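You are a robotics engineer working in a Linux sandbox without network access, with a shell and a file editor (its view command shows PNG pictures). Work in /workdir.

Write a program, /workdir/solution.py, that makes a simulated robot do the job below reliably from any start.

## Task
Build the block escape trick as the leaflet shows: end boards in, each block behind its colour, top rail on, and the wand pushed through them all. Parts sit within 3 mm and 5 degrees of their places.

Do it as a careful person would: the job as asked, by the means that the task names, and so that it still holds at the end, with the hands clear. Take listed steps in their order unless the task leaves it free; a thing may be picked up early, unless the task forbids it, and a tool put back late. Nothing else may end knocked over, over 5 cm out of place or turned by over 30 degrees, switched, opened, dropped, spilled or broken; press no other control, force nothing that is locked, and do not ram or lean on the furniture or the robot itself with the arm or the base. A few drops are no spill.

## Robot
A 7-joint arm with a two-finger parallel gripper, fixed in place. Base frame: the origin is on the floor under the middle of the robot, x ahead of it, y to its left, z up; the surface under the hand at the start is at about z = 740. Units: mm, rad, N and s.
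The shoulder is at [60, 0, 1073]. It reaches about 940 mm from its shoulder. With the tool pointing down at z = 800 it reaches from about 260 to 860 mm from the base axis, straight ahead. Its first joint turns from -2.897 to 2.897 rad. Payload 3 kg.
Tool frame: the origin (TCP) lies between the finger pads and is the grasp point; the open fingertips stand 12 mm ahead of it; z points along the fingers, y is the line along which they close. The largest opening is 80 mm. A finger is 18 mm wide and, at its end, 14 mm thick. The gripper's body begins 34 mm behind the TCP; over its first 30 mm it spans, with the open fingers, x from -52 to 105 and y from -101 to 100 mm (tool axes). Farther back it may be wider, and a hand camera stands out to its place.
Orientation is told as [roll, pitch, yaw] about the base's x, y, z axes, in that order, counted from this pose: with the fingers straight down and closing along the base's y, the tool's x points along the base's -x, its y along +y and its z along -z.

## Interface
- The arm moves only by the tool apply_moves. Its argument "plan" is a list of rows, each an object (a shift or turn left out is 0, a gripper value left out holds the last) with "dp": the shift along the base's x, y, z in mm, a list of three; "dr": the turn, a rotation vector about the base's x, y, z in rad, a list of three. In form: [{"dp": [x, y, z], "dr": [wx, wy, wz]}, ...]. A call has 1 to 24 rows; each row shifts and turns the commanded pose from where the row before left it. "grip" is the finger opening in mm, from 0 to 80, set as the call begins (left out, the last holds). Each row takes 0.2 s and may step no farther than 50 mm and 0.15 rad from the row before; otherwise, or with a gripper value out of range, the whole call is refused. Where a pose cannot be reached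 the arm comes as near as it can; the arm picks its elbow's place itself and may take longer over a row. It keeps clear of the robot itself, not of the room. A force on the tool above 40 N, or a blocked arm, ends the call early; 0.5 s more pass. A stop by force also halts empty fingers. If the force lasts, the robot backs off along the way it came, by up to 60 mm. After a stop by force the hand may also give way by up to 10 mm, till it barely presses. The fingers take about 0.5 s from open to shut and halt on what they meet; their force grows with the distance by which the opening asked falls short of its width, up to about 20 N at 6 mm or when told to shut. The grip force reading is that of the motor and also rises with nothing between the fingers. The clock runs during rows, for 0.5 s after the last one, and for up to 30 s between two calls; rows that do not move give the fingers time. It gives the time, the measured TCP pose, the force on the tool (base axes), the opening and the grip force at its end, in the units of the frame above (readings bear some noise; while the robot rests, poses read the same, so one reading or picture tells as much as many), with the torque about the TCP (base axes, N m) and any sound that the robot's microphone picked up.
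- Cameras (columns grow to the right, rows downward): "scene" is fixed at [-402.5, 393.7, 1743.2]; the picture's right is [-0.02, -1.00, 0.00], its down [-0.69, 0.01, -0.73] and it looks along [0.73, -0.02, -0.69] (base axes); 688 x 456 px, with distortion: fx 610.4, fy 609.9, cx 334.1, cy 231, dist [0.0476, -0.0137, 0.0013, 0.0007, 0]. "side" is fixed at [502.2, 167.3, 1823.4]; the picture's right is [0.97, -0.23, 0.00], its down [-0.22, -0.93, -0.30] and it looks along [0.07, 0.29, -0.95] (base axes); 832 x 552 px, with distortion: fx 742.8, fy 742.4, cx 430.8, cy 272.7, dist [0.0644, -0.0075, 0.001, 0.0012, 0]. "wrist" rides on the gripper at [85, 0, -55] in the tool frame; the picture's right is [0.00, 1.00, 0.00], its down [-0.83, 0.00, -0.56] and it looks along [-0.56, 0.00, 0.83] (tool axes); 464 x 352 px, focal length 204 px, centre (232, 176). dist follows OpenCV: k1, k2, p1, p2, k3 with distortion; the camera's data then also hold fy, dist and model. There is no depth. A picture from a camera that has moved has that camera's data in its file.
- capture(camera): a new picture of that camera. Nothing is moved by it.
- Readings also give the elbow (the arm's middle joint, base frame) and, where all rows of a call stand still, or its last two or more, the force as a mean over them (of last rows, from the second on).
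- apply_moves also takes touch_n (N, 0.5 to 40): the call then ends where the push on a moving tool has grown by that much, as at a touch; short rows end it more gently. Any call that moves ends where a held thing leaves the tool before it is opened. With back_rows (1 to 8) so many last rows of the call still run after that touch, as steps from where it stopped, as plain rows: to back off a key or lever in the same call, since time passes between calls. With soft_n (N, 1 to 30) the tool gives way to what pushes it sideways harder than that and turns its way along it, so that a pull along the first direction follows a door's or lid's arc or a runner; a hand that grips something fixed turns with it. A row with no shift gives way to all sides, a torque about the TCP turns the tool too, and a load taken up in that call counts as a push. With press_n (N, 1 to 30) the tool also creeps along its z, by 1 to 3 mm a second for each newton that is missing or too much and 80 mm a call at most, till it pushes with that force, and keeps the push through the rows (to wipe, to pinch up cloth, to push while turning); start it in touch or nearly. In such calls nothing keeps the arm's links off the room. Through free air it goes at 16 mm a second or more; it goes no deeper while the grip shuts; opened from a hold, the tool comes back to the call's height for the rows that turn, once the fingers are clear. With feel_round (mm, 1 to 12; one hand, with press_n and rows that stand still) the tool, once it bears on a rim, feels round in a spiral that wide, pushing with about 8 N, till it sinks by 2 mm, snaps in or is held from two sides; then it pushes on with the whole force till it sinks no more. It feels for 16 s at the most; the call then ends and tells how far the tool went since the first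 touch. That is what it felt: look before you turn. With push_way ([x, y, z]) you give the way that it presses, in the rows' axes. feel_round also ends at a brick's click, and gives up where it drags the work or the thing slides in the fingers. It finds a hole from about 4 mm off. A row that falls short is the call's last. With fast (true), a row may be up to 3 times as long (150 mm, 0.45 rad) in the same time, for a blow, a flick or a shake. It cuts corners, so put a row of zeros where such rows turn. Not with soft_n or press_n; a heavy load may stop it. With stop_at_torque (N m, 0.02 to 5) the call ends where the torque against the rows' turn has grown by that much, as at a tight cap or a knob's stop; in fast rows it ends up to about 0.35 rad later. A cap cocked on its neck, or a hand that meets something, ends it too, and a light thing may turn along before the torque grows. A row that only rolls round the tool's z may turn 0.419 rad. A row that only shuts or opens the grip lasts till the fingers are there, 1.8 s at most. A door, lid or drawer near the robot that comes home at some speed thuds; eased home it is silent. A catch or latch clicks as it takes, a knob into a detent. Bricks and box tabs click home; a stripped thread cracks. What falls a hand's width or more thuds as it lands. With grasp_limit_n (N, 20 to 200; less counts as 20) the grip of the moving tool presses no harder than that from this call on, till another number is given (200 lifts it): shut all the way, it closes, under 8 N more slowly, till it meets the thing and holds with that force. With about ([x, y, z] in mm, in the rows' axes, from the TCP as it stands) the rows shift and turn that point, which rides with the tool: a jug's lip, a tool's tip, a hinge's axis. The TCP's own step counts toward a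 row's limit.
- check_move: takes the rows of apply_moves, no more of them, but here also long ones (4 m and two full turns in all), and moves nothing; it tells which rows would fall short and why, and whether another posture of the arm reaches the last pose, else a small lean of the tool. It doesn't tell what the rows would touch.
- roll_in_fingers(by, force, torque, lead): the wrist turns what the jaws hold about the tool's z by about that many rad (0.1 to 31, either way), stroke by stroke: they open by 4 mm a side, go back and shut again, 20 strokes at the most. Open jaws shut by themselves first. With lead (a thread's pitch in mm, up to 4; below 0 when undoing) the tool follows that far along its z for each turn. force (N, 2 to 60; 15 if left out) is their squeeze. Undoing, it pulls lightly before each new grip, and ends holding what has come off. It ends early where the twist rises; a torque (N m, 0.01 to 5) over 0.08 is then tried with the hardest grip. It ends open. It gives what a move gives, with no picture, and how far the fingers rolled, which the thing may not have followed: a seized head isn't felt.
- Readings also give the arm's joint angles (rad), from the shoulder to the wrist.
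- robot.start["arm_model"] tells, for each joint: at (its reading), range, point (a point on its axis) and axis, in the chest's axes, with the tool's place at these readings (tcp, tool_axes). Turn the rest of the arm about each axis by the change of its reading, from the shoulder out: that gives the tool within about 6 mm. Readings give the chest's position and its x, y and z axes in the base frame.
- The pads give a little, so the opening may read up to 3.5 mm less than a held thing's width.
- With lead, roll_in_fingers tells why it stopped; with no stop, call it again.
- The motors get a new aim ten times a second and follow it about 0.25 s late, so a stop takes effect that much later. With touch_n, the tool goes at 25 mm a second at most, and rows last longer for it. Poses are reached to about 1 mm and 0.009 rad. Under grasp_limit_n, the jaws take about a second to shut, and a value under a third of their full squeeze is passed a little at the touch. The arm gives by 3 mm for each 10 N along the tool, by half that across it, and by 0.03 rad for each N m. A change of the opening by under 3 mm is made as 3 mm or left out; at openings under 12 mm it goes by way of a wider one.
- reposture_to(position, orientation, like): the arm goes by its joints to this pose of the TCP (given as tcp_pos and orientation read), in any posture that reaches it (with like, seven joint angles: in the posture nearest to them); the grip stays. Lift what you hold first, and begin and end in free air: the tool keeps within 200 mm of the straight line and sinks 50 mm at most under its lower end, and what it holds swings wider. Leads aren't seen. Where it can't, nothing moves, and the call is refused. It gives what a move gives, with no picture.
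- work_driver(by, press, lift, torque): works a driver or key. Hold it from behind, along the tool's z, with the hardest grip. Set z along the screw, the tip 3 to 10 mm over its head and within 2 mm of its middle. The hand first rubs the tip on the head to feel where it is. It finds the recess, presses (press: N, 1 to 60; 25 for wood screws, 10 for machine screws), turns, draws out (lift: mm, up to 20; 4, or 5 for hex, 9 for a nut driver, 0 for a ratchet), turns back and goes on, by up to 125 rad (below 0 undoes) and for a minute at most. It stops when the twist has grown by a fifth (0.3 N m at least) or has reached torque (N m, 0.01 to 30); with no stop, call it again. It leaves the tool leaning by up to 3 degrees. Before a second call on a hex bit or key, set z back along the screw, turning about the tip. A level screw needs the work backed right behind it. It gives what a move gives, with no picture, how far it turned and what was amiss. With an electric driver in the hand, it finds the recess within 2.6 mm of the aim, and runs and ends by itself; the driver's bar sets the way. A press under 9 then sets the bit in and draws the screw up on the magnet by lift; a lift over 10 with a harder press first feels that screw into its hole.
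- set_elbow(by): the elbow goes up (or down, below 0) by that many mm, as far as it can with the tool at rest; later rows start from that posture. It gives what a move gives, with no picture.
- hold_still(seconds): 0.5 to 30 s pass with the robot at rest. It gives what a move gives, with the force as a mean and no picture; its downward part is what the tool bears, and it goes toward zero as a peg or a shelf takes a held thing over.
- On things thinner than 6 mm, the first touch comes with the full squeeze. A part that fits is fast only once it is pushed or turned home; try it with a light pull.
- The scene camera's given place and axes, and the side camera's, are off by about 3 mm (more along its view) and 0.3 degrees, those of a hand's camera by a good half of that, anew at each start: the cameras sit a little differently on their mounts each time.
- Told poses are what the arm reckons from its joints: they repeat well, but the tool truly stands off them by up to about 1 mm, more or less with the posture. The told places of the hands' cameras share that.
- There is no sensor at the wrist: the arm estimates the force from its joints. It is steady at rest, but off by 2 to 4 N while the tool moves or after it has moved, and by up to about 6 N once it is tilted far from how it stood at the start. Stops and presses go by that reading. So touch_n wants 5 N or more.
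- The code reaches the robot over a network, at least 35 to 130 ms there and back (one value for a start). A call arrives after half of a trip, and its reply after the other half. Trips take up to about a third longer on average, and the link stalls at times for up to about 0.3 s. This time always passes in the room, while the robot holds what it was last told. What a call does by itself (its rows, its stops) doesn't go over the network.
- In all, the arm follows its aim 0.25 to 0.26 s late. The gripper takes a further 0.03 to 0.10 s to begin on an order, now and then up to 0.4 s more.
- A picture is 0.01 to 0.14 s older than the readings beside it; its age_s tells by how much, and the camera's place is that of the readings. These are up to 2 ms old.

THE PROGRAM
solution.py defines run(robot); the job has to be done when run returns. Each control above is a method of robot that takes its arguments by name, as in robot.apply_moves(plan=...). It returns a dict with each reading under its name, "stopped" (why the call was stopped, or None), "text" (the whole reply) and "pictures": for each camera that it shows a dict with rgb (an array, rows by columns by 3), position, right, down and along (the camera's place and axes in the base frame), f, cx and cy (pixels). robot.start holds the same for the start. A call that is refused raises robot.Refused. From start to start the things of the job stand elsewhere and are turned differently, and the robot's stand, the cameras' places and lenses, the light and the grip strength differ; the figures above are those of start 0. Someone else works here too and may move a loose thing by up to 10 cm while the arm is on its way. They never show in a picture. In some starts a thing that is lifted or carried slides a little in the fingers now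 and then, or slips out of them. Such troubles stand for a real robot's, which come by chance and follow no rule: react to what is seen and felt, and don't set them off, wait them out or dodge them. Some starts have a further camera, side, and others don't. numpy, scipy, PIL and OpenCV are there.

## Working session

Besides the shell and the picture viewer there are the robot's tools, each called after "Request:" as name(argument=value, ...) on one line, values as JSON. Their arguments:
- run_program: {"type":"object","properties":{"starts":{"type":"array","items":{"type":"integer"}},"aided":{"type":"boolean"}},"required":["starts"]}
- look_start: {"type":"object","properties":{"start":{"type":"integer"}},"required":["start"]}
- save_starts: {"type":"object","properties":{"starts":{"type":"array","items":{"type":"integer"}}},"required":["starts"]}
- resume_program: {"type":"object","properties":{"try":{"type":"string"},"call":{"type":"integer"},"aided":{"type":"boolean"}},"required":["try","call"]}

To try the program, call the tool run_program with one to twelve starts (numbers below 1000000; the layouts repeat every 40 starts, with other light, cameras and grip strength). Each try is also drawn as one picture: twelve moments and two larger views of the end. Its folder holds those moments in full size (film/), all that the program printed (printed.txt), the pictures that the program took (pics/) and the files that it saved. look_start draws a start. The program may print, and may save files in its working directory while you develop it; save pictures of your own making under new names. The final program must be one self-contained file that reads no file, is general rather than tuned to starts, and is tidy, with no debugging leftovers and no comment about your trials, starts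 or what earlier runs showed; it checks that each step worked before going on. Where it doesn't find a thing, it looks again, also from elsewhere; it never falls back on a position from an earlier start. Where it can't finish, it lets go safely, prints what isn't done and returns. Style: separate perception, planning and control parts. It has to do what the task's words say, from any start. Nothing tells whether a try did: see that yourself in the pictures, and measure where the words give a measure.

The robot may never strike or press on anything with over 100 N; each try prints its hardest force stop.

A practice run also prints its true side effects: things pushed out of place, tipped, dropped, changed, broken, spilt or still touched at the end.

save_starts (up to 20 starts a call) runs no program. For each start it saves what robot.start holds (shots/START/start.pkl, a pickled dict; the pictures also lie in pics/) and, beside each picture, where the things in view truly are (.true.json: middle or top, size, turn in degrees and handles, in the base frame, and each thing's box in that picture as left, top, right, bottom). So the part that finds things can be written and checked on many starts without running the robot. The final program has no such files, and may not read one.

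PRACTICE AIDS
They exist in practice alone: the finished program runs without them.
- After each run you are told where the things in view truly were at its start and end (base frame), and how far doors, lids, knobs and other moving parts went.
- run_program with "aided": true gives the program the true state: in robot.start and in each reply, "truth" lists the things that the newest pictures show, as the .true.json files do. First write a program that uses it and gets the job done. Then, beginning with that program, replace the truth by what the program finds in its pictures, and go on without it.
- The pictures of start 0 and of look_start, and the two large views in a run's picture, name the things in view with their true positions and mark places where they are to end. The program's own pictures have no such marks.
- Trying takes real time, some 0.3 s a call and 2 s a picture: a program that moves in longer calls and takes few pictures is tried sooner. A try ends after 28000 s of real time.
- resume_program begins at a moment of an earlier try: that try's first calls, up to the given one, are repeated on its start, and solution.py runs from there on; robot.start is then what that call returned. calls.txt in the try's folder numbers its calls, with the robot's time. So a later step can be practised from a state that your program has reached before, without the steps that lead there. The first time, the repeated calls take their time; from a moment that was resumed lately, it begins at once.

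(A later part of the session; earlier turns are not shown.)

```bash
cd /workdir; cat src/10_geometry.py src/15_shapes.py
```

```text
"""Builds the block escape trick: end boards, blocks, top rail, wand.

Geometry    poses, boxes, and the shapes of the parts and of the hand
Perception  finds things in pictures and fits their shapes to the edges seen
Planning    chooses grasps, places, viewpoints and paths that are clear and within reach
Control     moves the arm, and runs and checks the steps of the job

Lengths are in mm, angles in rad; a pose is a 4 x 4 matrix in the base frame.
"""
import itertools
import time

import cv2
import numpy as np
from scipy.spatial.transform import Rotation


# ======================================================================================
# Geometry
# ======================================================================================

X, Y, Z = np.eye(3)
DEG = np.pi / 180
TABLE = 740.0


def unit(v):
    return v / np.maximum(np.linalg.norm(v, axis=-1, keepdims=True), 1e-9)


def wrap(angle, period=2 * np.pi):
    return (angle + period / 2) % period - period / 2


def shift(x=0.0, y=0.0, z=0.0):
    pose = np.eye(4)
    pose[:3, 3] = x, y, z
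    return pose


def turn(rotation_vector):
    pose = np.eye(4)
    pose[:3, :3] = cv2.Rodrigues(np.asarray(rotation_vector, float))[0]
    return pose


def upright(x, y, z, yaw):
    return shift(x, y, z) @ turn(Z * yaw)


def frame(x_axis, y_axis, z_axis, origin):
    pose = np.eye(4)
    pose[:3] = np.column_stack([x_axis, y_axis, z_axis, origin])
    return pose


def inverse(pose):
    return np.linalg.inv(pose)


def carry(pose, points):
    return np.asarray(points, float) @ pose[:3, :3].T + pose[:3, 3]


def yaw_of(pose):
    return np.arctan2(pose[1, 0], pose[0, 0])


def difference(start, end):
    """The shift and the rotation vector, in base axes, that lead from one pose to another."""
    return end[:3, 3] - start[:3, 3], Rotation.from_matrix(end[:3, :3] @ start[:3, :3].T).as_rotvec()


def displaced(pose, move, spin):
    """The pose, shifted and turned about its own origin."""
    result = turn(spin) @ pose
    result[:3, 3] = pose[:3, 3] + move
    return result


def apart(a, b):
    """The distance and the angle between two poses."""
    move, spin = difference(a, b)
    return np.linalg.norm(move), np.linalg.norm(spin)


class Boxes:
    """A set of oriented boxes."""

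    def __init__(self, poses=(), halves=()):
        self.poses = np.reshape(poses, (-1, 4, 4)).astype(float)
        self.halves = np.reshape(halves, (-1, 3)).astype(float)

    @staticmethod
    def spanning(*spans):
        """Boxes given as (x0, x1, y0, y1, z0, z1)."""
        spans = np.reshape(spans, (-1, 3, 2))
        return Boxes([shift(*s.mean(1)) for s in spans], np.ptp(spans, axis=2) / 2)

    @staticmethod
    def rod(x0, x1, radius):
        """A round bar along x, as an octagon."""
        slab = Boxes.spanning((x0, x1, -radius, radius, -0.4 * radius, 0.4 * radius))
        return sum((slab.at(turn(X * k * np.pi / 4)) for k in range(4)), Boxes())

    def __add__(self, other):
        return Boxes(np.concatenate([self.poses, other.poses]), np.concatenate([self.halves, other.halves]))

    def at(self, pose):
        return Boxes(pose @ self.poses, self.halves)

    def grown(self, margin):
        return Boxes(self.poses, np.maximum(self.halves + margin, 0.01))

    def corners(self):
        signs = np.array(list(itertools.product((-1, 1), repeat=3)))
        local = signs * self.halves[:, None]
        return (local @ self.poses[:, :3, :3].transpose(0, 2, 1) + self.poses[:, None, :3, 3]).reshape(-1, 3)

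    def hide(self, points, eye):
        """Which of the points cannot be seen from the eye."""
        axes, centres = self.poses[:, :3, :3], self.poses[:, None, :3, 3]
        origin, ray = (points - centres) @ axes, (eye - points) @ axes
        ray[np.abs(ray) < 1e-9] = 1e-9
        a, b = (-self.halves[:, None] - origin) / ray, (self.halves[:, None] - origin) / ray
        enter, leave = np.minimum(a, b).max(2), np.maximum(a, b).min(2)
        return ((enter < leave) & (leave > 0) & (enter < 1)).any(0)

    def clearance(self, poses, others, far=30.0):
        """For these boxes at each of the poses, the gap to the others, up to far (separating axes)."""
        mine = np.reshape(poses, (-1, 1, 4, 4)) @ self.poses
        result = np.full(len(mine), far)
        offset = np.einsum('kji,nmkj->nmki', others.poses[:, :3, :3],
                           mine[:, :, None, :3, 3] - others.poses[:, :3, 3], optimize=True)
        outside = np.linalg.norm(np.maximum(np.abs(offset) - others.halves, 0), axis=-1)
        n, m, k = np.nonzero(outside - np.linalg.norm(self.halves, axis=1)[:, None] < far)
        if len(n):
            own = mine[n, m, :3, :3].transpose(0, 2, 1) @ others.poses[k, :3, :3]
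            fixed = np.broadcast_to(np.eye(3), own.shape)
            axes = np.concatenate([own, fixed, unit(np.cross(own[:, :, None], fixed[:, None])).reshape(-1, 9, 3)], 1)
            gaps = (np.abs(axes @ offset[n, m, k][..., None]) - np.abs(axes) @ others.halves[k][..., None]
                    - np.abs(axes @ own.transpose(0, 2, 1)) @ self.halves[m][..., None])[..., 0]
            gaps[np.linalg.norm(axes, axis=2) < 0.5] = -np.inf
            np.minimum.at(result, n, gaps.max(1))
        return result


# The hand, in the tool frame.
TOOL_DOWN = np.diag([-1.0, 1.0, -1.0, 1.0])
CAMERA_TILT = np.arcsin(0.563)
CAMERA_MOUNT = frame(Y, [-np.cos(CAMERA_TILT), 0, -np.sin(CAMERA_TILT)],
                     [-np.sin(CAMERA_TILT), 0, np.cos(CAMERA_TILT)], [85, 0, -55])
PALM = Boxes.spanning((-28, 28, -101, 101, -100, -36))
HAND_BODY = (PALM + Boxes.spanning((-52, 0, -40, 40, -100, -44), (28, 80, -15, 15, -110, -66),
                                   (-55, 55, -55, 55, -290, -100))
             + Boxes.spanning((-22, 22, -14, 14, -34, -5)).at(CAMERA_MOUNT))
MAX_GAP = 80.0


def fingers(gap, wider=0.0):
    """The fingers at an opening, or all the room that they take between it and a wider one."""
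    g, h = gap / 2, (gap + wider) / 2
    one = Boxes.spanning((-9, 9, g, h + 14, -9, 12), (-10.5, 10.5, g + 2, h + 20, -19, -9),
                         (-10.5, 10.5, g + 5, h + 27, -36, -19))
    return one + one.at(turn(Z * np.pi))


def tool_pose(position, yaw, pitch=0.0, roll=0.0):
    """A pose of the tool; a pitch above 0 raises the camera's side."""
    return shift(*position) @ turn(Z * yaw) @ turn(Y * pitch) @ turn(X * roll) @ TOOL_DOWN
# What a camera sees of a thing is told by samples: points on its edges, and spots of known colour.
# A sample has a worth where just one of its two faces is seen (outline), and one where both are (crease).
SAMPLE = np.dtype([('point', 'f4', 3), ('tangent', 'f4', 3), ('face', 'f4', 3), ('other', 'f4', 3),
                   ('radius', 'f4'), ('outline', 'f4'), ('crease', 'f4')])


def samples(points, tangent, face, other, radius=0.0, outline=1.0, crease=0.5):
    result = np.zeros(len(points), SAMPLE)
    result['point'] = points - radius * (np.asarray(face) + other)
    for key, value in zip(SAMPLE.names[1:], (tangent, face, other, radius, outline, crease)):
        result[key] = value
    return result


def line(start, end, step, *faces, **kind):
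    count = max(2, round(np.linalg.norm(end - start) / step))
    shares = (np.arange(count)[:, None] + 0.7) / (count + 0.4)
    return samples(start + shares * (end - start), unit(end - start), *faces, **kind)


def ring(centre, face, radius, count, rounding=0.0):
    """A circle on a face or, with a rounding, the end of a rod."""
    angles = (np.arange(count)[:, None] + 0.5) * 2 * np.pi / count
    out = np.cos(angles) * Y + np.sin(angles) * np.cross(face, Y)
    return samples(centre + radius * out, np.cross(face, out), face, out if rounding else face, rounding,
                   crease=0.0 if rounding else 1.0)


def rectangle(length, width, x=0.0):
    return np.array([(-1, -1), (1, -1), (1, 1), (-1, 1)]) * (length / 2, width / 2) + (x, 0)


def sides(polygon):
    """The sides of a polygon as (start, end, normal); the normals point out if it runs anticlockwise."""
    corners = np.column_stack([polygon, np.zeros(len(polygon))])
    return [(a, b, np.cross(unit(b - a), Z)) for a, b in zip(corners, np.roll(corners, -1, 0))]


def rim(polygon, z, step, face=Z, **kind):
    return np.concatenate([line(a + Z * z, b + Z * z, step, face, out, **kind) for a, b, out in sides(polygon)])


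def border(polygon, z, step, face=Z):
    """A rim that counts only while its face is seen."""
    return np.concatenate([line(a + Z * z, b + Z * z, step, face, face, crease=1.0) for a, b, _ in sides(polygon)])


def prism(polygon, height, step, radius=1.0):
    walls = sides(polygon)
    edges = [rim(polygon, way * height / 2, step, way * Z, radius=radius) for way in (-1, 1)]
    for (_, corner, out), (_, _, next_out) in zip(walls, walls[1:] + walls[:1]):
        convex = float(np.cross(out, next_out)[2] > 0)
        edges.append(line(corner - Z * height / 2, corner + Z * height / 2, step, out, next_out,
                          radius=radius * convex, outline=convex))
    return np.concatenate(edges)


def spots(xs, ys, zs, face=Z, worth=1.0):
    return samples(np.array(list(itertools.product(xs, ys, zs)), float), 0, face, face, crease=worth)


def halo(edges, distance):
    """Spots just outside the outline, where the thing's own colour speaks against it."""
    points = edges['point'] + distance * (edges['face'] + edges['other'])
    return samples(points, 0, edges['face'], edges['other'], outline=-1.0, crease=0.0)


def placed(group, pose):
    group = group.copy()
    group['point'] = carry(pose, group['point'])
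    for key in ('tangent', 'face', 'other'):
        group[key] = group[key] @ pose[:3, :3].T
    return group


class Shape:
    """A kind of thing.

    solids bound it; edges and colours are its samples, and telling weighs the colours against the edges.
    It looks the same after half a turn about each of the flips, and lies still when turned by one of the rests.
    It is searched for on a grid of that step, and counts as seen from the least rating on.
    """

    def __init__(self, solids, edges, colours, step, least, flips=(Z,), rests=(0 * Z,), telling=0.5):
        self.solids, self.step, self.least = solids, step, least
        self.edges = np.concatenate(edges)
        self.colours = {name: np.concatenate(groups) for name, groups in colours.items()}
        self.colour_worth = telling * len(self.edges) / sum(map(len, self.colours.values()))
        self.symmetries = [np.eye(4)] + [turn(axis * np.pi) for axis in flips]
        self.rests = [shift(z=-solids.at(turn(r)).corners()[:, 2].min()) @ turn(r) for r in rests]
        self.radius = np.linalg.norm(solids.corners(), axis=1).max()
        self.lookalikes = [np.eye(4)]

    def nearest(self, pose, other):
        """Of the poses that symmetry makes the same as this one, that which is turned most like the other."""
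        return max((pose @ symmetry for symmetry in self.symmetries), key=lambda p: np.sum(p[:3, :3] * other[:3, :3]))

    def distance(self, pose, other):
        return apart(self.nearest(pose, other), other)


QUARTER = np.pi / 2
CUBE, BORE = 32.0, 16.0
POCKET_X = (np.arange(6) - 2.5) * 36
SLOT_X, DOT_Y, PLINTH_TOP = 117.5, -33.0, 15.0
BOARD_HOLE_Z, SHOULDER_Z = -4.5, 14.5
WAND_END, WAND_RADIUS, WAND_BAND = 147.0, 6.0, 112.0


def block_shape(colour):
    edges = prism(rectangle(CUBE, CUBE), CUBE, 4)
    faces = [placed(spots((-10, 10), (-10, 10), [CUBE / 2]), turn(r * QUARTER)) for r in (0 * X, X, 2 * X, -X, Y, -Y)]
    shape = Shape(Boxes([shift()], [CUBE / 2] * 3),
                  [edges] + [ring(way * X * CUBE / 2, way * X, BORE / 2, 16) for way in (-1, 1)],
                  {colour: faces + [halo(edges[2::4], 6)]}, step=8, least=0.22,
                  flips=(X, Y, Z), rests=(0 * Z, Y * QUARTER), telling=2.5)
    shape.symmetries += [symmetry @ turn(X * QUARTER) for symmetry in shape.symmetries]
    shape.lookalikes += [turn(Y * QUARTER), turn(Z * QUARTER)]
    return shape


def board_shape():
    half = [(22, -28.5), (22, SHOULDER_Z), (10, SHOULDER_Z), (10, 28.5)]
    edges = placed(prism(np.array(half + [(-y, z) for y, z in half[::-1]]), 12, 4, 1.4), frame(Y, Z, X, (0, 0, 0)))
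    faces = [spots([0], (-16, 16), [SHOULDER_Z]), spots([0], (-5, 5), [28.5])]
    for way in (-1, 1):
        faces += [spots([6 * way], (-15, 15), (-20, -5, 9), way * X), spots([6 * way], [0], [20], way * X),
                  spots([0], [22 * way], (-18, -4, 9), way * Y)]
    return Shape(Boxes.spanning((-6, 6, -22, 22, -28.5, SHOULDER_Z), (-6, 6, -10, 10, SHOULDER_Z, 28.5)),
                 [edges] + [ring(way * X * 6 + Z * BOARD_HOLE_Z, way * X, BORE / 2, 16) for way in (-1, 1)],
                 {'oak': faces}, step=5, least=0.15, rests=(0 * Z, Y * QUARTER, X * QUARTER), telling=0.3)


def rail_shape():
    edges = prism(rectangle(268, 38), 12, 7)
    mortises = [border(rectangle(14, 22, x), way * 6, 3, way * Z) for x in (-SLOT_X, SLOT_X) for way in (-1, 1)]
    along = np.linspace(-100, 100, 8)
    faces = [spots(along, (-10, 10), [6 * way], way * Z) for way in (-1, 1)]
    faces += [spots(along, [19 * way], [0], way * Y) for way in (-1, 1)]
    return Shape(Boxes.spanning((-134, 134, -19, 19, -6, 6)), [edges] + mortises,
                 {'teak': faces + [halo(edges[3::8], 7)]}, step=8, least=0.3, flips=(X, Y, Z), rests=(0 * Z, X * QUARTER))


def wand_shape():
    r = WAND_RADIUS
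    edges = [line(r * (a + b) - X * (WAND_END - r), r * (a + b) + X * (WAND_END - r), 6, a, b, radius=r, crease=0.0)
             for a in (Y, -Y) for b in (Z, -Z)]
    for way in (-1, 1):
        band = ring(way * X * WAND_BAND, X, r, 16)
        band['face'] = band['other'] = unit(band['point'] * (0, 1, 1))
        edges += [band, ring(way * X * WAND_END, way * X, r, 16, rounding=4.7)]

    def core(xs, ys=(0,), worth=1.0):
        return [spots(xs, ys, [0], way * Z, worth) for way in (-1, 1)]

    tips = (-140, -130, -120, 120, 130, 140)
    colours = {'black': core(np.linspace(-100, 100, 16)), 'white': core(tips, worth=3) + core(tips[1::3], (-16, 16), -2)}
    shape = Shape(Boxes.rod(-WAND_END, WAND_END, r), edges, colours, step=7, least=0.22)
    shape.symmetries = [flip @ turn(X * roll * DEG) for flip in shape.symmetries for roll in range(0, 360, 10)]
    return shape


def plinth_shape():
    top = rim(rectangle(274, 94), PLINTH_TOP, 10, radius=1.6)
    edges = [top, rim(rectangle(214.6, 34.6)[::-1], PLINTH_TOP, 9, radius=1.0)]
    edges += [rim(rectangle(14.6, 46.6, x)[::-1], PLINTH_TOP, 5, radius=1.0) for x in (-SLOT_X, SLOT_X)]
    edges += [ring(np.array([x, DOT_Y, PLINTH_TOP + 0.2]), Z, 7.9, 14) for x in POCKET_X]
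    wood = [spots(np.linspace(-125, 125, 8), [33], [PLINTH_TOP]), spots((-122, 122), [-35], [PLINTH_TOP]),
            spots(POCKET_X, [0], [PLINTH_TOP]), halo(top[2::5], 14)]
    return Shape(Boxes.spanning((-140, 140, -50, 50, -15, PLINTH_TOP)), edges,
                 {'walnut': wood, 'vivid': [spots(POCKET_X, [DOT_Y], [PLINTH_TOP], worth=3.0)]},
                 step=16, least=0.3, flips=())


def tray_shape(length, width, felt, *fittings):
    """A shallow tray; its origin is on the table."""
    x, y, wall, height = length / 2, width / 2, 6, 12.5
    solids = Boxes.spanning((-x, x, -y, y, 0, 6), (-x, wall - x, -y, y, 0, height), (x - wall, x, -y, y, 0, height),
                            (-x, x, -y, wall - y, 0, height), (-x, x, y - wall, y, 0, height), *fittings)
    outer = rim(rectangle(length, width), height, 12)
    floor = spots(np.linspace(18 - x, x - 18, 6), np.linspace(15 - y, y - 15, 5), [6])
    return Shape(solids, [outer, border(rectangle(length - 2 * wall, width - 2 * wall), height, 12)],
                 {felt: [floor, halo(outer[1::4], 8)]}, step=20, least=0.25)


def basket_shape():
    """The washing basket with its load; its origin is on the table."""
    outer = rim(rectangle(300, 230), 85, 14)
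    outer = outer[(np.abs(outer['point'][:, :2]) < (125, 90)).any(1)]
    lip = halo(outer[::2], -5)
    return Shape(Boxes.spanning((-150, 150, -115, 115, 0, 85), (-130, 130, -95, 95, 85, 148)), [outer],
                 {'grey': [samples(lip['point'] + 5 * Z, 0, Z, Z, crease=1.0), halo(outer[1::3], 12)],
                  'red': [spots((-50, 0, 50), (-35, 35), [70])]}, step=30, least=0.35)


def leaflet_shape():
    """The leaflet on its stand; its origin is on the table, under the middle of its lower edge."""
    sheet = turn(X * 63 * DEG) @ shift(y=148.5)
    outer = rim(rectangle(420, 297), 0, 16)
    paper = [spots(np.linspace(-195, 195, 7), np.linspace(-135, 135, 6), [0]), halo(outer[2::4], 18)]
    return Shape(Boxes.spanning((-210, 210, -148.5, 148.5, -3, 0)).at(sheet) + Boxes.spanning((-210, 210, 70, 193, 0, 135)),
                 [placed(outer, sheet)], {'white': [placed(group, sheet) for group in paper]}, step=40, least=0.4, flips=())


BLOCKS = {colour: block_shape(colour) for colour in ('yellow', 'red', 'green', 'blue', 'orange', 'purple')}
BOARD, RAIL, WAND, PLINTH = board_shape(), rail_shape(), wand_shape(), plinth_shape()
BLOCK_TRAY = tray_shape(220, 215, 'grey')
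WAND_TRAY = tray_shape(320, 115, 'baize', (-91, -79, -45, 45, 6, 16), (79, 91, -45, 45, 6, 16))
BASKET, LEAFLET = basket_shape(), leaflet_shape()
```

```bash
cd /workdir; cat src/20_perception.py
```

```text
# ======================================================================================
# Perception
# ======================================================================================

LINEAR = ((np.arange(256) / 255) ** 2.2).astype(np.float32)
DARKEST = 0.004
OAK = np.array([1.48, 1.0, 0.49], np.float32)

# Colour in white light; how much white glare may add to it; its spread; its least and greatest log brightness.
PALETTE = {
    'yellow': ((1.0, 0.7, 0.025), 0.1, 0.04, -3, 9),
    'red': ((1.0, 0.048, 0.06), 0.3, 0.045, -4, 9),
    'green': ((0.11, 1.0, 0.27), 0.25, 0.045, -4.3, 9),
    'blue': ((0.033, 0.17, 1.0), 0.4, 0.05, -4, 9),
    'orange': ((1.0, 0.23, 0.018), 0.12, 0.035, -3.5, 9),
    'purple': ((0.41, 0.15, 1.0), 0.5, 0.045, -3.5, 9),
    'oak': ((1.0, 0.625, 0.26), 0.25, 0.035, -2.5, 9),
    'teak': ((1.0, 0.49, 0.15), 0.05, 0.03, -2.5, 0.7),
    'walnut': ((1.0, 0.46, 0.26), 2.5, 0.035, -3.5, -0.5),
    'baize': ((0.25, 1.0, 0.67), 1.5, 0.05, -9, -1.4),
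    'black': ((1.0, 1.0, 1.0), 0.0, 0.05, -9, -1.3),
    'grey': ((1.0, 0.92, 0.75), 9.0, 0.03, -1.8, 9),
    'white': ((1.0, 0.95, 0.86), 9.0, 0.035, -0.3, 9),
}


def pick(image, pixels, outside=cv2.BORDER_REPLICATE):
    """The values of an image at these pixels, which have any shape (..., 2)."""
    flat = np.asarray(pixels, np.float32).reshape(-1, 2)
    padded = np.concatenate([flat, np.zeros((1024 - len(flat) % 1024, 2), np.float32)]).reshape(-1, 1024, 2)
    values = cv2.remap(image, padded, None, cv2.INTER_LINEAR, borderMode=outside)
    return values.reshape((-1,) + image.shape[2:])[:len(flat)].reshape(pixels.shape[:-1] + image.shape[2:])


def blurred(image, sigma):
    return cv2.GaussianBlur(image, (0, 0), sigma)


def chroma(light):
    """Hue and saturation as a point of a plane that has white at its origin."""
    roots = np.sqrt(np.asarray(light, np.float32))
    return roots / roots.sum(-1, keepdims=True) @ np.array([[0.866, 0.5], [-0.866, 0.5], [0, -1]], np.float32)


def hue_chart(colour):
    """How well each cell of the chroma plane suits a colour, with glare on it or warmed by light from the table."""
    light, glare, spread = PALETTE[colour][:3]
    warmths = np.linspace(0, 0.8, 5) if colour in BLOCKS else [0]
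    shades = chroma([(np.array(light) + white) * OAK ** warmth
                     for warmth in warmths for white in glare * np.linspace(0, 1, 16) ** 2])
    cells = np.stack(np.meshgrid(*[np.arange(2 * CHART) / CHART - 1] * 2), -1)
    miss = np.min([((cells - shade) ** 2).sum(2) for shade in shades], axis=0)
    return np.exp(-0.5 * miss / spread ** 2).astype(np.float32)


CHART = 80
CHARTS = {colour: hue_chart(colour) for colour in PALETTE}


def colour_cast(views):
    """The colour of the light, from the table, which is the commonest warm colour in the pictures."""
    light = np.concatenate([view.light[20:220:3, 100:360:3].reshape(-1, 3) for view in views]) + 0.1 * DARKEST
    warmth = np.log(light[:, 1] / light[:, 2])
    table = light[warmth > np.percentile(warmth, 85) - 0.3]
    return np.median(table / table[:, 1:2], axis=0) / OAK


class View:
    """A picture of the hand's camera, with the places of the camera and of the hand."""

    def __init__(self, picture, tool, gap, mount, cast=1.0):
        axes = np.column_stack([picture[key] for key in ('right', 'down', 'along')])
        self.told = frame(*Rotation.from_matrix(axes).as_matrix().T, picture['position'])
        self.pose = self.told @ mount
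        self.tool, self.cast = tool, cast
        self.focal = picture['f']
        self.centre = np.array([picture['cx'], picture['cy']]) - 0.5
        self.light = LINEAR[picture['rgb']]
        self.size = np.array(self.light.shape[1::-1])
        self.hand = (fingers(gap) + PALM).at(tool)
        self.free = self.beside_hand()
        self.level = np.median(self.light[self.free > 0].mean(1))
        self.maps = {}

    @property
    def eye(self):
        return self.pose[:3, 3]

    def pixels(self, seen):
        """The pixels of points that are given in the camera's frame."""
        return seen[..., :2] * (self.focal / np.maximum(seen[..., 2:], 1)) + self.centre.astype(seen.dtype)

    def project(self, points):
        return self.pixels(carry(inverse(self.pose), points))

    def frames(self, pixels, margin=3):
        return ((pixels > margin) & (pixels < self.size - 1 - margin)).all(-1)

    def beside_hand(self):
        free = np.ones(self.light.shape[:2], np.float32)
        for corners in self.project(self.hand.grown(1.0).corners()).reshape(-1, 8, 2):
            cv2.fillConvexPoly(free, cv2.convexHull(np.round(corners).astype(np.int32)), 0)
        return free

    def likeness(self, colour):
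        """How well each pixel has that colour, from 0 to 1."""
        if colour == 'vivid':
            return np.max([self.likeness(name) for name in BLOCKS], axis=0)
        if colour not in self.maps:
            if 'chroma' not in self.maps:
                light = blurred(self.light, 0.8) / np.float32(self.cast * self.level) + 0.01
                self.maps['chroma'] = chroma(light), np.log(light.mean(2))
            hue, brightness = self.maps['chroma']
            beyond = brightness - np.clip(brightness, *PALETTE[colour][3:])
            self.maps[colour] = pick(CHARTS[colour], (hue + 1) * CHART) * np.exp(-0.5 * (beyond / 0.3) ** 2)
        return self.maps[colour]

    def evidence(self, colour, sigma):
        """A blurred map of a colour or, without one, of the edges' doubled angle; then whether it is in sight."""
        sigma = 2 ** (round(2 * np.log2(np.clip(sigma, 0.7, 16))) / 2)
        if (colour, sigma) not in self.maps:
            if colour:
                layers = [blurred(self.likeness(colour), sigma)]
            else:
                smooth = np.log(blurred(self.light, sigma) + DARKEST)
                dx, dy = (cv2.Sobel(smooth, -1, k, 1 - k, scale=(sigma + 0.5) / 8) for k in (1, 0))
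                xx, xy, yy = (dx * dx).sum(2), (dx * dy).sum(2), (dy * dy).sum(2)
                layers = [layer / (xx + yy + 0.15 ** 2) for layer in (yy - xx, -2 * xy)]
            self.maps[colour, sigma] = np.dstack(layers + [np.ones_like(self.free)]) * self.free[..., None]
        return self.maps[colour, sigma]


def worth_of(group, eyes):
    """The worth of the samples as seen from these eyes, which are given in the same frame."""
    a, b = (eyes @ group[key].T - (group['point'] * group[key]).sum(1) for key in ('face', 'other'))
    squareness = np.minimum(a, b) / np.linalg.norm(eyes, axis=1, keepdims=True)
    return np.clip(4 * squareness - 0.6, 0, 1) * group['crease'] + (a * b < 0) * group['outline']


def rate(shape, poses, views, blur, thin=1, blockers=Boxes()):
    """For each pose: how much the pictures speak for the shape there, and the worth of the samples in sight."""
    gain, sight = np.zeros((2, len(poses)))
    for view in views:
        seen = (inverse(view.pose) @ poses).astype(np.float32)
        depth = seen[:, 2, 3]
        margin = -shape.radius * view.focal / np.maximum(depth, 1)[:, None]
        chosen = np.nonzero((depth > 0) & view.frames(view.pixels(seen[:, :3, 3]), margin))[0]
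        for part in np.array_split(chosen, len(chosen) // 4000 + 1) if len(chosen) else ():
            axes, centres = seen[part, :3, :3], seen[part, None, :3, 3]
            eyes = -(centres @ axes)[:, 0]
            sigma = blur * view.focal / max(np.median(depth[chosen]), 60)
            for colour, group in [(None, shape.edges[::thin]), *shape.colours.items()]:
                points = group['point'] @ axes.transpose(0, 2, 1) + centres
                worth = worth_of(group, eyes) * ~blockers.hide(carry(poses[0], group['point']), view.eye)
                if colour:
                    found = pick(view.evidence(colour, 0.7 * sigma), view.pixels(points), cv2.BORDER_CONSTANT)
                    value = found[..., 0] - (0.7 if colour == 'oak' else 0.35) * (worth > 0) * found[..., 1]
                    worth = worth * shape.colour_worth
                else:
                    run = group['tangent'] @ axes.transpose(0, 2, 1)
                    u, v = (run[..., k] * points[..., 2] - points[..., k] * run[..., 2] for k in (0, 1))
                    size = u * u + v * v + 1e-6
                    out = group['radius'][:, None] * unit(group['face'] + group['other']) @ axes.transpose(0, 2, 1)
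                    found = pick(view.evidence(None, sigma), view.pixels(points + out), cv2.BORDER_CONSTANT)
                    value = ((u * u - v * v) * found[..., 0] + 2 * u * v * found[..., 1]) / size - 0.2 * found[..., 2]
                    worth = worth * thin
                gain[part] += (worth * value).sum(1)
                sight[part] += (np.maximum(worth, 0) * found[..., -1]).sum(1)
    return gain, sight


def spun(poses, moves, angles, axis=Z):
    """Each pose with each pair of a shift and a turn about its own origin, as an array (poses, pairs, 4, 4)."""
    result = np.repeat(poses[:, None], len(moves), axis=1)
    result[..., :3, :3] = Rotation.from_rotvec(np.outer(angles, axis)).as_matrix() @ result[..., :3, :3]
    result[..., :3, 3] += moves
    return result


def resting_poses(shape, places, step, rests):
    """Ways for the shape to lie on the table at these places, turned in steps that move its corners by about step."""
    poses = []
    for rest in rests:
        halves = shape.distance(rest, turn(Z * np.pi) @ rest)[1] < 0.1
        period = np.pi if halves else 2 * np.pi
        angles = np.linspace(0, period, int(period * max(shape.radius / step, 3)) + 1, endpoint=False)
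        moves = np.column_stack([places, np.full(len(places), TABLE)])
        poses.append(spun(spun(rest[None], np.zeros((len(angles), 3)), angles)[0], moves, np.zeros(len(moves))))
    return np.concatenate([p.reshape(-1, 4, 4) for p in poses])


def disc(centre, radius, step):
    grid = np.mgrid[-radius:radius + 0.1:step, -radius:radius + 0.1:step].reshape(2, -1).T
    return grid[np.linalg.norm(grid, axis=1) <= radius + 0.1] + centre[:2]


class Ground:
    """The height of the table, or of what stands on it, at each place."""
    CELL, EXTENT = 2.0, 1200.0

    def __init__(self, boxes=Boxes()):
        self.heights = np.full([int(2 * self.EXTENT / self.CELL)] * 2, TABLE, np.float32)
        for corners in sorted(boxes.corners().reshape(-1, 8, 3), key=lambda c: c[:, 2].max()):
            cv2.fillConvexPoly(self.heights, cv2.convexHull(self.cells(corners)), corners[:, 2].max())

    def cells(self, points):
        return np.clip(np.round((points[..., :2] + self.EXTENT) / self.CELL), 0, len(self.heights) - 1).astype(np.int32)

    def settle(self, shape, poses):
        """The poses, raised or lowered till the shape lies on the ground; long things bridge the gaps."""
        reach = max(shape.solids.halves[0, 0] - 20, 0)
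        cells = self.cells(poses[..., None, :3, 3] + np.arange(-reach, reach + 1, 9)[:, None] * poses[..., None, :3, 0])
        below = (poses[..., 2, :3] @ shape.solids.corners().T).min(-1)
        poses[..., 2, 3] = self.heights[cells[..., 1], cells[..., 0]].max(-1) - below
        return poses


def search(shape, poses, step, views, count=60, ground=None, axes=np.eye(3), blockers=Boxes()):
    """The best few of these poses, each improved by ever finer steps in the plane of the first two axes."""
    gain, _ = rate(shape, poses, views, 0.5 * step, 1 + len(shape.edges) // 70, blockers)
    order, best = np.argsort(-gain)[:3000], []
    while len(order) and len(best) < count:
        best.append(poses[order[0]])
        change = poses[order] - best[-1]
        unlike = np.abs(change[:, :3, 3]).max(1) + shape.radius * np.abs(change[:, :3, :3]).max((1, 2))
        order = order[unlike > 2 * step]
    best = np.array(best)
    moves = np.array(list(itertools.product((0, -1, 1), repeat=3)), float)
    while step > 0.7:
        step *= 0.7
        tried = spun(best, step * moves[:, :2] @ axes[:, :2].T, step * moves[:, 2] / shape.radius, axes[:, 2])
        if ground:
            ground.settle(shape, tried)
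        gain = rate(shape, tried.reshape(-1, 4, 4), views, 0.5 * step, 2, blockers)[0].reshape(len(best), -1)
        order = np.argsort(-gain.max(1))[:max(4, 2 * len(best) // 3)]
        best = tried[order, gain.argmax(1)[order]]
    return best


class Contour:
    """The edges that a shape at a pose shows in a view, and the edges of the picture near them."""

    def __init__(self, shape, pose, view, blockers, reach):
        edges = placed(shape.edges, pose)
        ray = unit(view.eye - edges['point'])
        facing = np.stack([(ray * edges[key]).sum(1) for key in ('face', 'other')])
        both = facing.min(0) > 0.03
        worth = np.where(both, edges['crease'], edges['outline']) * (facing.max(0) > 0.1)
        out = edges['face'] + edges['other']
        across = unit(np.cross(ray, edges['tangent']))
        across *= np.where((across * out).sum(1, keepdims=True) < 0, -1, 1)
        points = edges['point'] + edges['radius'][:, None] * np.where(both[:, None], unit(out), across)
        pixels = view.project(points)
        tangents = view.project(points + edges['tangent']) - pixels
        distance = np.linalg.norm(points - view.eye, axis=1)
        keep = (worth > 0) & view.frames(pixels) & (np.linalg.norm(tangents, axis=1) * distance > 0.25 * view.focal)
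        keep &= ~(blockers + view.hand.grown(0.7)).hide(points + ray * 1.5, view.eye)
        if len(shape.solids.poses) > 1:
            keep &= ~shape.solids.at(pose).grown(-0.6).hide(points, view.eye)
        self.view, self.index = view, np.nonzero(keep)[0]
        self.points, self.pixels, self.worth = points[keep], pixels[keep], worth[keep]
        self.tangents = unit(tangents[keep])
        self.normals = self.tangents @ np.array([[0, 1], [-1, 0]])
        self.offsets, self.strengths = self.steps_across(reach)

    def steps_across(self, reach):
        """How far from each sample the picture has steps of colour (in pixels), and how clear they are."""
        span = np.arange(-reach - 1.5, reach + 1.51, 0.5)
        grid = self.pixels[:, None] + span[:, None] * self.normals[:, None]
        profile = sum(pick(self.view.light, grid + k * self.tangents[:, None]) for k in (-1.3, 0, 1.3)) / 3
        level = profile.mean(1, keepdims=True) + DARKEST
        slope = np.linalg.norm((profile[:, 4:] - profile[:, :-4] + profile[:, 3:-1] - profile[:, 1:-3]) / level, axis=2)
        before, peak, after = slope[:, :-2], slope[:, 1:-1], slope[:, 2:]
        offsets = span[3:-3] + np.clip(0.25 * (after - before) / np.maximum(2 * peak - before - after, 1e-6), -0.3, 0.3)
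        return offsets, (peak >= before) * (peak > after) * peak ** 2 / (peak ** 2 + 0.6 ** 2)

    def slopes(self, origin):
        """How the samples move along their normals as the thing moves, and as the camera does."""
        axes = self.view.pose[:3, :3]
        seen = (self.points - self.view.eye) @ axes
        depthwise = -(self.normals * seen[:, :2]).sum(1) / seen[:, 2]
        own = np.column_stack([self.normals, depthwise]) * self.view.focal / seen[:, 2:]
        base = own @ axes.T
        return np.hstack([base, np.cross(self.points - origin, base), -own, -np.cross(seen, own)])


def slack(shifts, turns, axes=np.eye(3)):
    """The stiffness that holds a pose to within so many mm along, and degrees about, the axes."""
    both = np.kron(np.eye(2), axes)
    return both @ np.diag(np.concatenate([shifts, np.multiply(turns, DEG)]) ** -2.0) @ both.T


RESTING = slack((10, 10, 1), (0.3, 0.3, 10))
ASKEW = slack((10, 10, 6), (15, 15, 10))
RIGID = slack([1e-3] * 3, [1e-4] * 3)


class Fit:
    """The pose of a shape that lays its edges on those of the pictures; the camera's mount may give too."""

    def __init__(self, shape, start, views, stiffness=RESTING, blockers=Boxes(), blur=2.0, mount=RIGID):
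        self.pose, self.mount = start, np.zeros(6)
        prior = np.block([[stiffness, np.zeros((6, 6))], [np.zeros((6, 6)), mount]])
        for width in np.geomspace(blur, 0.6, 4 + round(blur)):
            contours = [Contour(shape, self.pose, view, blockers, np.ceil(2.5 * width + 0.5)) for view in views]
            slopes = np.concatenate([c.slopes(self.pose[:3, 3]) for c in contours])
            offsets, strengths, worth = (np.concatenate([getattr(c, key) for c in contours])
                                         for key in ('offsets', 'strengths', 'worth'))
            so_far = np.concatenate([*difference(start, self.pose), self.mount])
            step = np.zeros(12)
            for _ in range(5):
                chance = strengths * np.exp(-0.5 * ((offsets - (slopes @ step)[:, None]) / width) ** 2)
                found = chance.sum(1)
                aims = (chance * offsets).sum(1) / (found + 1e-9)
                weights = worth * found / (found + 0.3) / max(width, 1.0) ** 2
                information = (slopes.T * weights) @ slopes + prior
                step = np.linalg.solve(information, slopes.T @ (weights * aims) - prior @ so_far)
            self.pose = displaced(self.pose, step[:3], step[3:6])
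            self.mount += step[6:]
            for view in views:
                view.pose = view.pose @ shift(*step[6:9]) @ turn(step[9:])
        self.contours, self.misses, self.weights = contours, aims - slopes @ step, weights
        self.seen = worth.sum()
        self.match = (worth * np.minimum(found, 1)).sum() / max(self.seen, 1e-9)
        self.spread = np.sqrt(np.diag(np.linalg.inv(information)))[:6]
```

```bash
cd /workdir; cat src/25_scene.py; cat dev/hook.py; cat build.sh
```

```text
def rating(shape, pose, views, blockers):
    """The gain of one pose, and its gain for each sample in sight."""
    gain, sight = rate(shape, pose[None], views, 0.5, blockers=blockers)
    return gain[0], gain[0] / max(sight[0], 15)


class Sighting:
    """A fitted pose, turned to that of its lookalikes which the views bear out best, with its ratings."""

    def __init__(self, shape, fit, views, blockers):
        rated = [(*rating(shape, fit.pose @ other, views, blockers), fit.pose @ other) for other in shape.lookalikes]
        self.gain, self.quality, self.pose = max(rated, key=lambda entry: entry[0])
        self.match = fit.match if fit.seen > 15 else 0.0

    def beats(self, other, share, lead):
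        return self.gain > other.gain + share * abs(other.gain) + lead


def workplace(step):
    """Places on a grid over all that lies ahead of the robot."""
    places = disc(np.zeros(2), 1050, step)
    return places[(np.linalg.norm(places, axis=1) > 400) & (np.abs(np.arctan2(*places.T[::-1]) - 0.5) < 1.5)]


class Thing:
    def __init__(self, name, shape):
        self.name, self.shape = name, shape
        self.pose = self.seat = self.whereabouts = None
        self.views, self.places = [], []

    def lose(self, whereabouts):
        self.pose, self.seat, self.views, self.whereabouts = None, None, [], whereabouts[:2].copy()


class Scene:
    """What is known of the things on the table, and of the camera."""

    def __init__(self):
        self.plinth = Thing('plinth', PLINTH)
        self.block_tray, self.wand_tray = Thing('block tray', BLOCK_TRAY), Thing('wand tray', WAND_TRAY)
        self.basket, self.leaflet = Thing('basket', BASKET), Thing('leaflet', LEAFLET)
        self.boards = [Thing('end board', BOARD) for _ in range(2)]
        self.blocks = {colour: Thing(colour + ' block', shape) for colour, shape in BLOCKS.items()}
        self.rail, self.wand = Thing('top rail', RAIL), Thing('wand', WAND)
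        self.furniture = [self.plinth, self.block_tray, self.wand_tray, self.basket, self.leaflet]
        self.parts = [*self.blocks.values(), *self.boards, self.rail, self.wand]
        self.mount, self.cast = np.eye(4), 1.0
        self.overview = []

    def solids(self, *without):
        things = [t for t in self.furniture + self.parts if t.pose is not None and t not in without]
        return sum((t.shape.solids.at(t.pose) for t in things), Boxes())

    def blockers(self, thing):
        return self.solids(thing, self.block_tray, self.wand_tray).grown(-0.3)

    def take_overview(self, views):
        self.overview, self.cast = views, colour_cast(views)
        for view in views:
            view.cast = self.cast

    def calibrate(self, views):
        """Finds how the camera truly sits on the hand, from views of the plinth from several sides."""
        pose = self.plinth.pose
        for group, blur, give in ((views + self.overview, 5, 2.5), (views, 2, 1.0)):
            level = upright(*pose[:2, 3], TABLE + PLINTH_TOP, yaw_of(pose))
            fit = Fit(PLINTH, level, group, slack((10, 10, 0.1), (0.05, 0.05, 3)), blur=blur,
                      mount=slack([give] * 3, [0.08 * give] * 3))
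            pose = fit.pose
        self.mount = inverse(views[0].told) @ views[0].pose
        for view in self.overview:
            view.pose = view.told @ self.mount
        self.plinth.pose, self.plinth.views = fit.pose, views
        return fit.match > 0.4

    def polish(self, thing, pose, views, blockers):
        """Fits a thing that is near this pose, level if it looks so."""
        shape = thing.shape
        best = Sighting(shape, Fit(shape, pose, views, RESTING, blockers, blur=2.5), views, blockers)
        if thing in self.parts:
            askew = Sighting(shape, Fit(shape, best.pose, views, ASKEW, blockers, blur=4), views, blockers)
            best = askew if askew.beats(best, 0.12, 3) else best
        return best

    def adopt(self, thing, poses, views, expected=False):
        """Takes the best of these poses for the thing's, if the views bear it out; where it is expected, edges will do."""
        blockers = self.blockers(thing)
        best = max((self.polish(thing, pose, views, blockers) for pose in poses), key=lambda sighting: sighting.gain)
        if best.quality < thing.shape.least and not (expected and best.quality + best.match > 0.7):
            return False
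        thing.pose, thing.views = best.pose, list(views)
        return True

    def locate(self, thing, views, centre=None, radius=140):
        """Searches the views for a thing, round a centre or everywhere."""
        shape = thing.shape
        places = workplace(shape.step) if centre is None else disc(centre, radius, shape.step)
        poses = resting_poses(shape, places, 1.4 * shape.step, shape.rests)
        ground = None
        if thing is self.leaflet:
            poses = poses[(unit(poses[:, :2, 3]) * poses[:, :2, 1]).sum(1) > 0.5]
        elif thing in self.parts:
            ground = Ground(self.solids(thing))
            ground.settle(shape, poses)
        return self.adopt(thing, search(shape, poses, shape.step, views, ground=ground)[:3], views)

    def nearby(self, shape, pose, views, blockers, axes=np.eye(3), step=3.0):
        """The best pose within a few steps of this one, in the plane of the first two axes."""
        moves = np.array(list(itertools.product((0, -1, 1, -2, 2, -3, 3), repeat=3))) * step
        angles = moves[:, 2] / shape.radius * 0.7
        poses = spun(pose[None], moves[:, :2] @ axes[:, :2].T, angles, axes[:, 2])[0]
        return search(shape, poses, step, views, count=8, axes=axes, blockers=blockers)[0]

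    def track(self, thing, view):
        """Finds a thing again in a new view, if it still is about where it was."""
        before, earlier = thing.pose, thing.views[-2:]
        found = self.nearby(thing.shape, before, [view], self.blockers(thing))
        if not self.adopt(thing, [before, found], [view], expected=True):
            return False
        if earlier and np.linalg.norm(thing.pose[:3, 3] - before[:3, 3]) < 3:
            self.adopt(thing, [thing.pose], earlier + [view], expected=True)
        return True

    def in_sight(self, thing, view):
        corners = thing.shape.solids.at(thing.pose).corners()
        ahead = carry(inverse(view.pose), corners)[:, 2] > 0
        hidden = (self.blockers(thing) + view.hand).hide(corners + 2 * Z, view.eye)
        return np.mean(ahead & view.frames(view.project(corners)) & ~hidden) > 0.6

    def refresh(self, things, views):
        """Looks near by for those of the things that the views do not show where they are believed to be."""
        for thing in things:
            showing = [view for view in views if thing.pose is not None and self.in_sight(thing, view)]
            if not showing:
                continue
            before, earlier = thing.pose, thing.views
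            gain, quality = rating(thing.shape, before, showing, self.blockers(thing))
            if quality < 0.8 * thing.shape.least and self.locate(thing, views, before[:3, 3], 115):
                found, thing.pose = thing.pose, before
                if rating(thing.shape, found, views, self.blockers(thing))[0] > 1.5 * max(gain, 0) + 12:
                    self.move(thing, found)
                else:
                    thing.views = earlier

    def track_plinth(self, view):
        """Fits the plinth as this view shows it, which takes up the arm's small errors in that posture."""
        blockers = self.blockers(self.plinth)
        fit = Fit(PLINTH, self.plinth.pose, [view], slack((1, 1, 0.7), (0.1, 0.1, 0.15)), blockers)
        if fit.match < 0.45 or apart(fit.pose, self.plinth.pose)[0] > 2.5:
            return False
        self.move(self.plinth, fit.pose)
        return True

    def move(self, thing, pose):
        """Sets a thing's pose; the parts that are seated in it go along."""
        for part in self.parts:
            if part.seat is not None and part.seat.anchor is thing:
                part.pose = pose @ inverse(thing.pose) @ part.pose
        thing.pose = pose

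    def track_held(self, thing, view):
        """Finds how a thing sits between the fingers, where it may have slid or swung."""
        shape, axes, blockers = thing.shape, view.tool[:3, :3], self.blockers(thing)
        slid = self.nearby(shape, thing.pose, [view], blockers, axes[:, [2, 0, 1]], step=4.0)
        firm = Fit(shape, thing.pose, [view], slack((1, 0.3, 0.7), (0.5, 0.7, 0.2), axes), blockers)
        loose = Fit(shape, slid, [view], slack((3, 0.5, 3), (5, 4, 0.5), axes), blockers, blur=3)
        firm, loose = (Sighting(shape, fit, [view], blockers) for fit in (firm, loose))
        best = loose if loose.beats(firm, 0.08, 2) else firm
        if best.quality + best.match < 0.5:
            return False
        thing.pose = best.pose
        return True

    def dot_colours(self):
        """The colours of the plinth's dots, from one end to the other."""
        dots = carry(self.plinth.pose, [(x, DOT_Y, PLINTH_TOP) for x in POCKET_X])
        votes = sum(np.array([pick(view.evidence(colour, 1), view.project(dots), cv2.BORDER_CONSTANT)[:, 0]
                              for colour in BLOCKS]) for view in self.plinth.views)
        order = max(itertools.permutations(range(6)), key=lambda rows: votes[rows, range(6)].sum())
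        return [list(BLOCKS)[row] for row in order]

    def bare_table(self, places, radius):
        """Which of the places have bare table all round them in the overview."""
        points = np.insert(places[:, None] + disc(np.zeros(2), radius, radius / 2), 2, TABLE, axis=2)
        seen = sum(pick(view.evidence('oak', 3), view.project(points), cv2.BORDER_CONSTANT) for view in self.overview)
        return (seen[..., 0] > 0.4 * np.maximum(seen[..., 1], 0.5)).all(1)
# ---- development hook: logs calls, views and estimates against the truth
import pickle, time, traceback, json
np.set_printoptions(precision=1, suppress=True, linewidth=200)
LOG = dict(views=[], events=[])
STATE = dict(truth={}, clock=0.0, n=0, pic=0)
NAMES = {'plinth': 'weighted plinth', 'wand': 'black wand', 'basket': 'washing basket', 'leaflet': 'block escape leaflet'}


def say(*a):
    print(f"[{STATE['clock']:.0f}s c{STATE['n']} p{STATE['pic']}]", *a)


class Proxy:
    def __init__(self, robot):
        self.robot = robot

    def __getattr__(self, name):
        target = getattr(self.robot, name)
        if name in ('start', 'Refused'):
            return target

        def call(**k):
            r = target(**k)
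            STATE['n'] += 1
            STATE['clock'] = r.get('clock', STATE['clock'])
            if name == 'capture':
                STATE['pic'] += 1
                STATE['raw'] = r['pictures']['wrist']
                STATE['truth'] = r.get('truth') or []
            else:
                STATE['reply'] = r
                if (r['stopped'] and 'as was asked' not in str(r['stopped'])) or 'out of reach' in r['text']:
                    say('   STOP', r['stopped'], [l[:160] for l in r['text'].split('\n') if 'reach' in l], r['tcp_pos'], r['force'], r['finger_gap'], r['joint angles'])
            return r
        return call


def off_truth(thing):
    ts = [t for t in STATE['truth'] or [] if t['name'] == NAMES.get(thing.name, thing.name)]
    if not ts or thing.pose is None:
        return ''
    t = min(ts, key=lambda t: np.linalg.norm(np.array(t['centre']) - thing.pose[:3, 3]))
    extra = {k: v for k, v in t.items() if k not in ('name', 'centre', 'size', 'yaw', 'box', 'boxes', 'camera')}
    return f"err {thing.pose[:3, 3] - t['centre']} {wrap(yaw_of(thing.pose) - t.get('yaw', 0) * DEG, np.pi) / DEG:.1f}"


def rel(a, b):
    m, s = difference(np.eye(4), inverse(a) @ b)
    return f'{m} {s / DEG}'


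def wrap_method(cls, name, after=None, before=None):
    inner = getattr(cls, name)

    def outer(self, *a, **k):
        ctx = before(self, *a, **k) if before else None
        try:
            r = inner(self, *a, **k)
        except Setback as e:
            if not getattr(e, 'told', False):
                say('SETBACK in', name, ':', e); e.told = True
            raise
        if after:
            after(self, r, ctx, *a, **k)
        return r
    setattr(cls, name, outer)


def qual(sc, t, views):
    return '' if t.pose is None else 'q%.0f/%.2f' % rating(t.shape, t.pose, views, sc.blockers(t))


def after_look(b, v, ctx):
    v.n = STATE['pic']
    LOG['views'].append(dict(n=v.n, call=STATE['n'], pic=STATE['raw'], tool=v.tool, gap=b.arm.gap, mount=b.scene.mount, cast=b.scene.cast, truth=STATE['truth'],
                             poses=[(t.name, None if t.pose is None else t.pose.copy(), t.seat is not None) for t in b.scene.furniture + b.scene.parts],
                             load=b.load and (b.load.thing.name, b.load.grasp['pose'].copy())))


def desc(T):
    p = polar(T); return 'r%.0f tw%.0f p%.0f ro%.0f' % (p[0], p[3] / DEG, p[4] / DEG, p[5] / DEG)


wrap_method(Builder, 'look', after_look)
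wrap_method(Scene, 'locate', lambda sc, r, c, t, views, *a, **k: say('locate', t.name, r, t.pose[:3, 3] if r else '', qual(sc, t, views) if r else '', off_truth(t) if r else ''))
wrap_method(Scene, 'calibrate', lambda sc, r, c, views: say('calibrate', r, rel(np.eye(4), sc.mount), off_truth(sc.plinth)))
wrap_method(Scene, 'track', lambda sc, r, c, t, v: say('  track', t.name, r, rel(c, t.pose), qual(sc, t, [v]), off_truth(t), ('SEAT ' + rel(t.seat.pose, t.shape.nearest(t.pose, t.seat.pose))) if t.seat else ''), lambda sc, t, v: t.pose)
wrap_method(Scene, 'track_held', lambda sc, r, c, t, v: say('  held', t.name, r, rel(c, t.pose), qual(sc, t, [v]), off_truth(t)), lambda sc, t, v: t.pose)
wrap_method(Scene, 'track_plinth', lambda sc, r, c, v: say('  plinth', r, rel(c, sc.plinth.pose), off_truth(sc.plinth)), lambda sc, v: sc.plinth.pose)
wrap_method(Builder, 'seize', lambda b, r, c, t, g, gap: say('SEIZE', t.name, f"w{g['width']:.0f} gap{gap:.0f} at", g['pose'][:3, 3], desc(b.arm.pose), 'read', b.arm.gap, 'off', rel(g['pose'], b.load.grasp['pose'])))
wrap_method(Builder, 'insert', lambda b, r, c, place, goal: say('INSERT', desc(goal), 'spare' if not place.anchor else '', 'mouth', STATE.get('mouth'), 'end', rel(place.pose, b.load.thing.shape.nearest(b.arm.pose @ inverse(b.load.grasp['pose']), place.pose)), STATE['reply']['stopped'] and 'touch', STATE['reply']['force']))
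wrap_method(Arm, 'settle', lambda a, r, c, goal, back, lever: STATE.update(mouth=f"{c[0]} -> {rel(goal, a.pose)} n{STATE['n'] - c[1]}"), lambda a, goal, back, lever: (rel(goal, a.pose), STATE['n']))
wrap_method(Builder, 'hunt', None, lambda b, t: say('HUNT', t.name))
for _n in ('travel', 'move', 'approach', 'present', 'check', 'deliver', 'carry_on', 'calibrate', 'push_wand'):
    wrap_method(Builder, _n)
_run = run


def run(robot):
    t0 = time.process_time()
    try:
        _run(Proxy(robot))
    finally:
        say('cpu', round(time.process_time() - t0))
        pickle.dump(LOG, open('log.pkl', 'wb'))
#!/bin/bash
cd /workdir
python3 - "$@" <<'P'
import sys, glob
parts=[open(f).read().strip('\n') for f in sorted(glob.glob('src/*.py'))]
open('dev/sol.py','w').write('\n\n\n'.join(parts)+'\n')
parts+=[open(f).read().strip('\n') for f in sys.argv[1:]]
open('solution.py','w').write('\n\n\n'.join(parts)+'\n')
P
python3 -m py_compile solution.py
```

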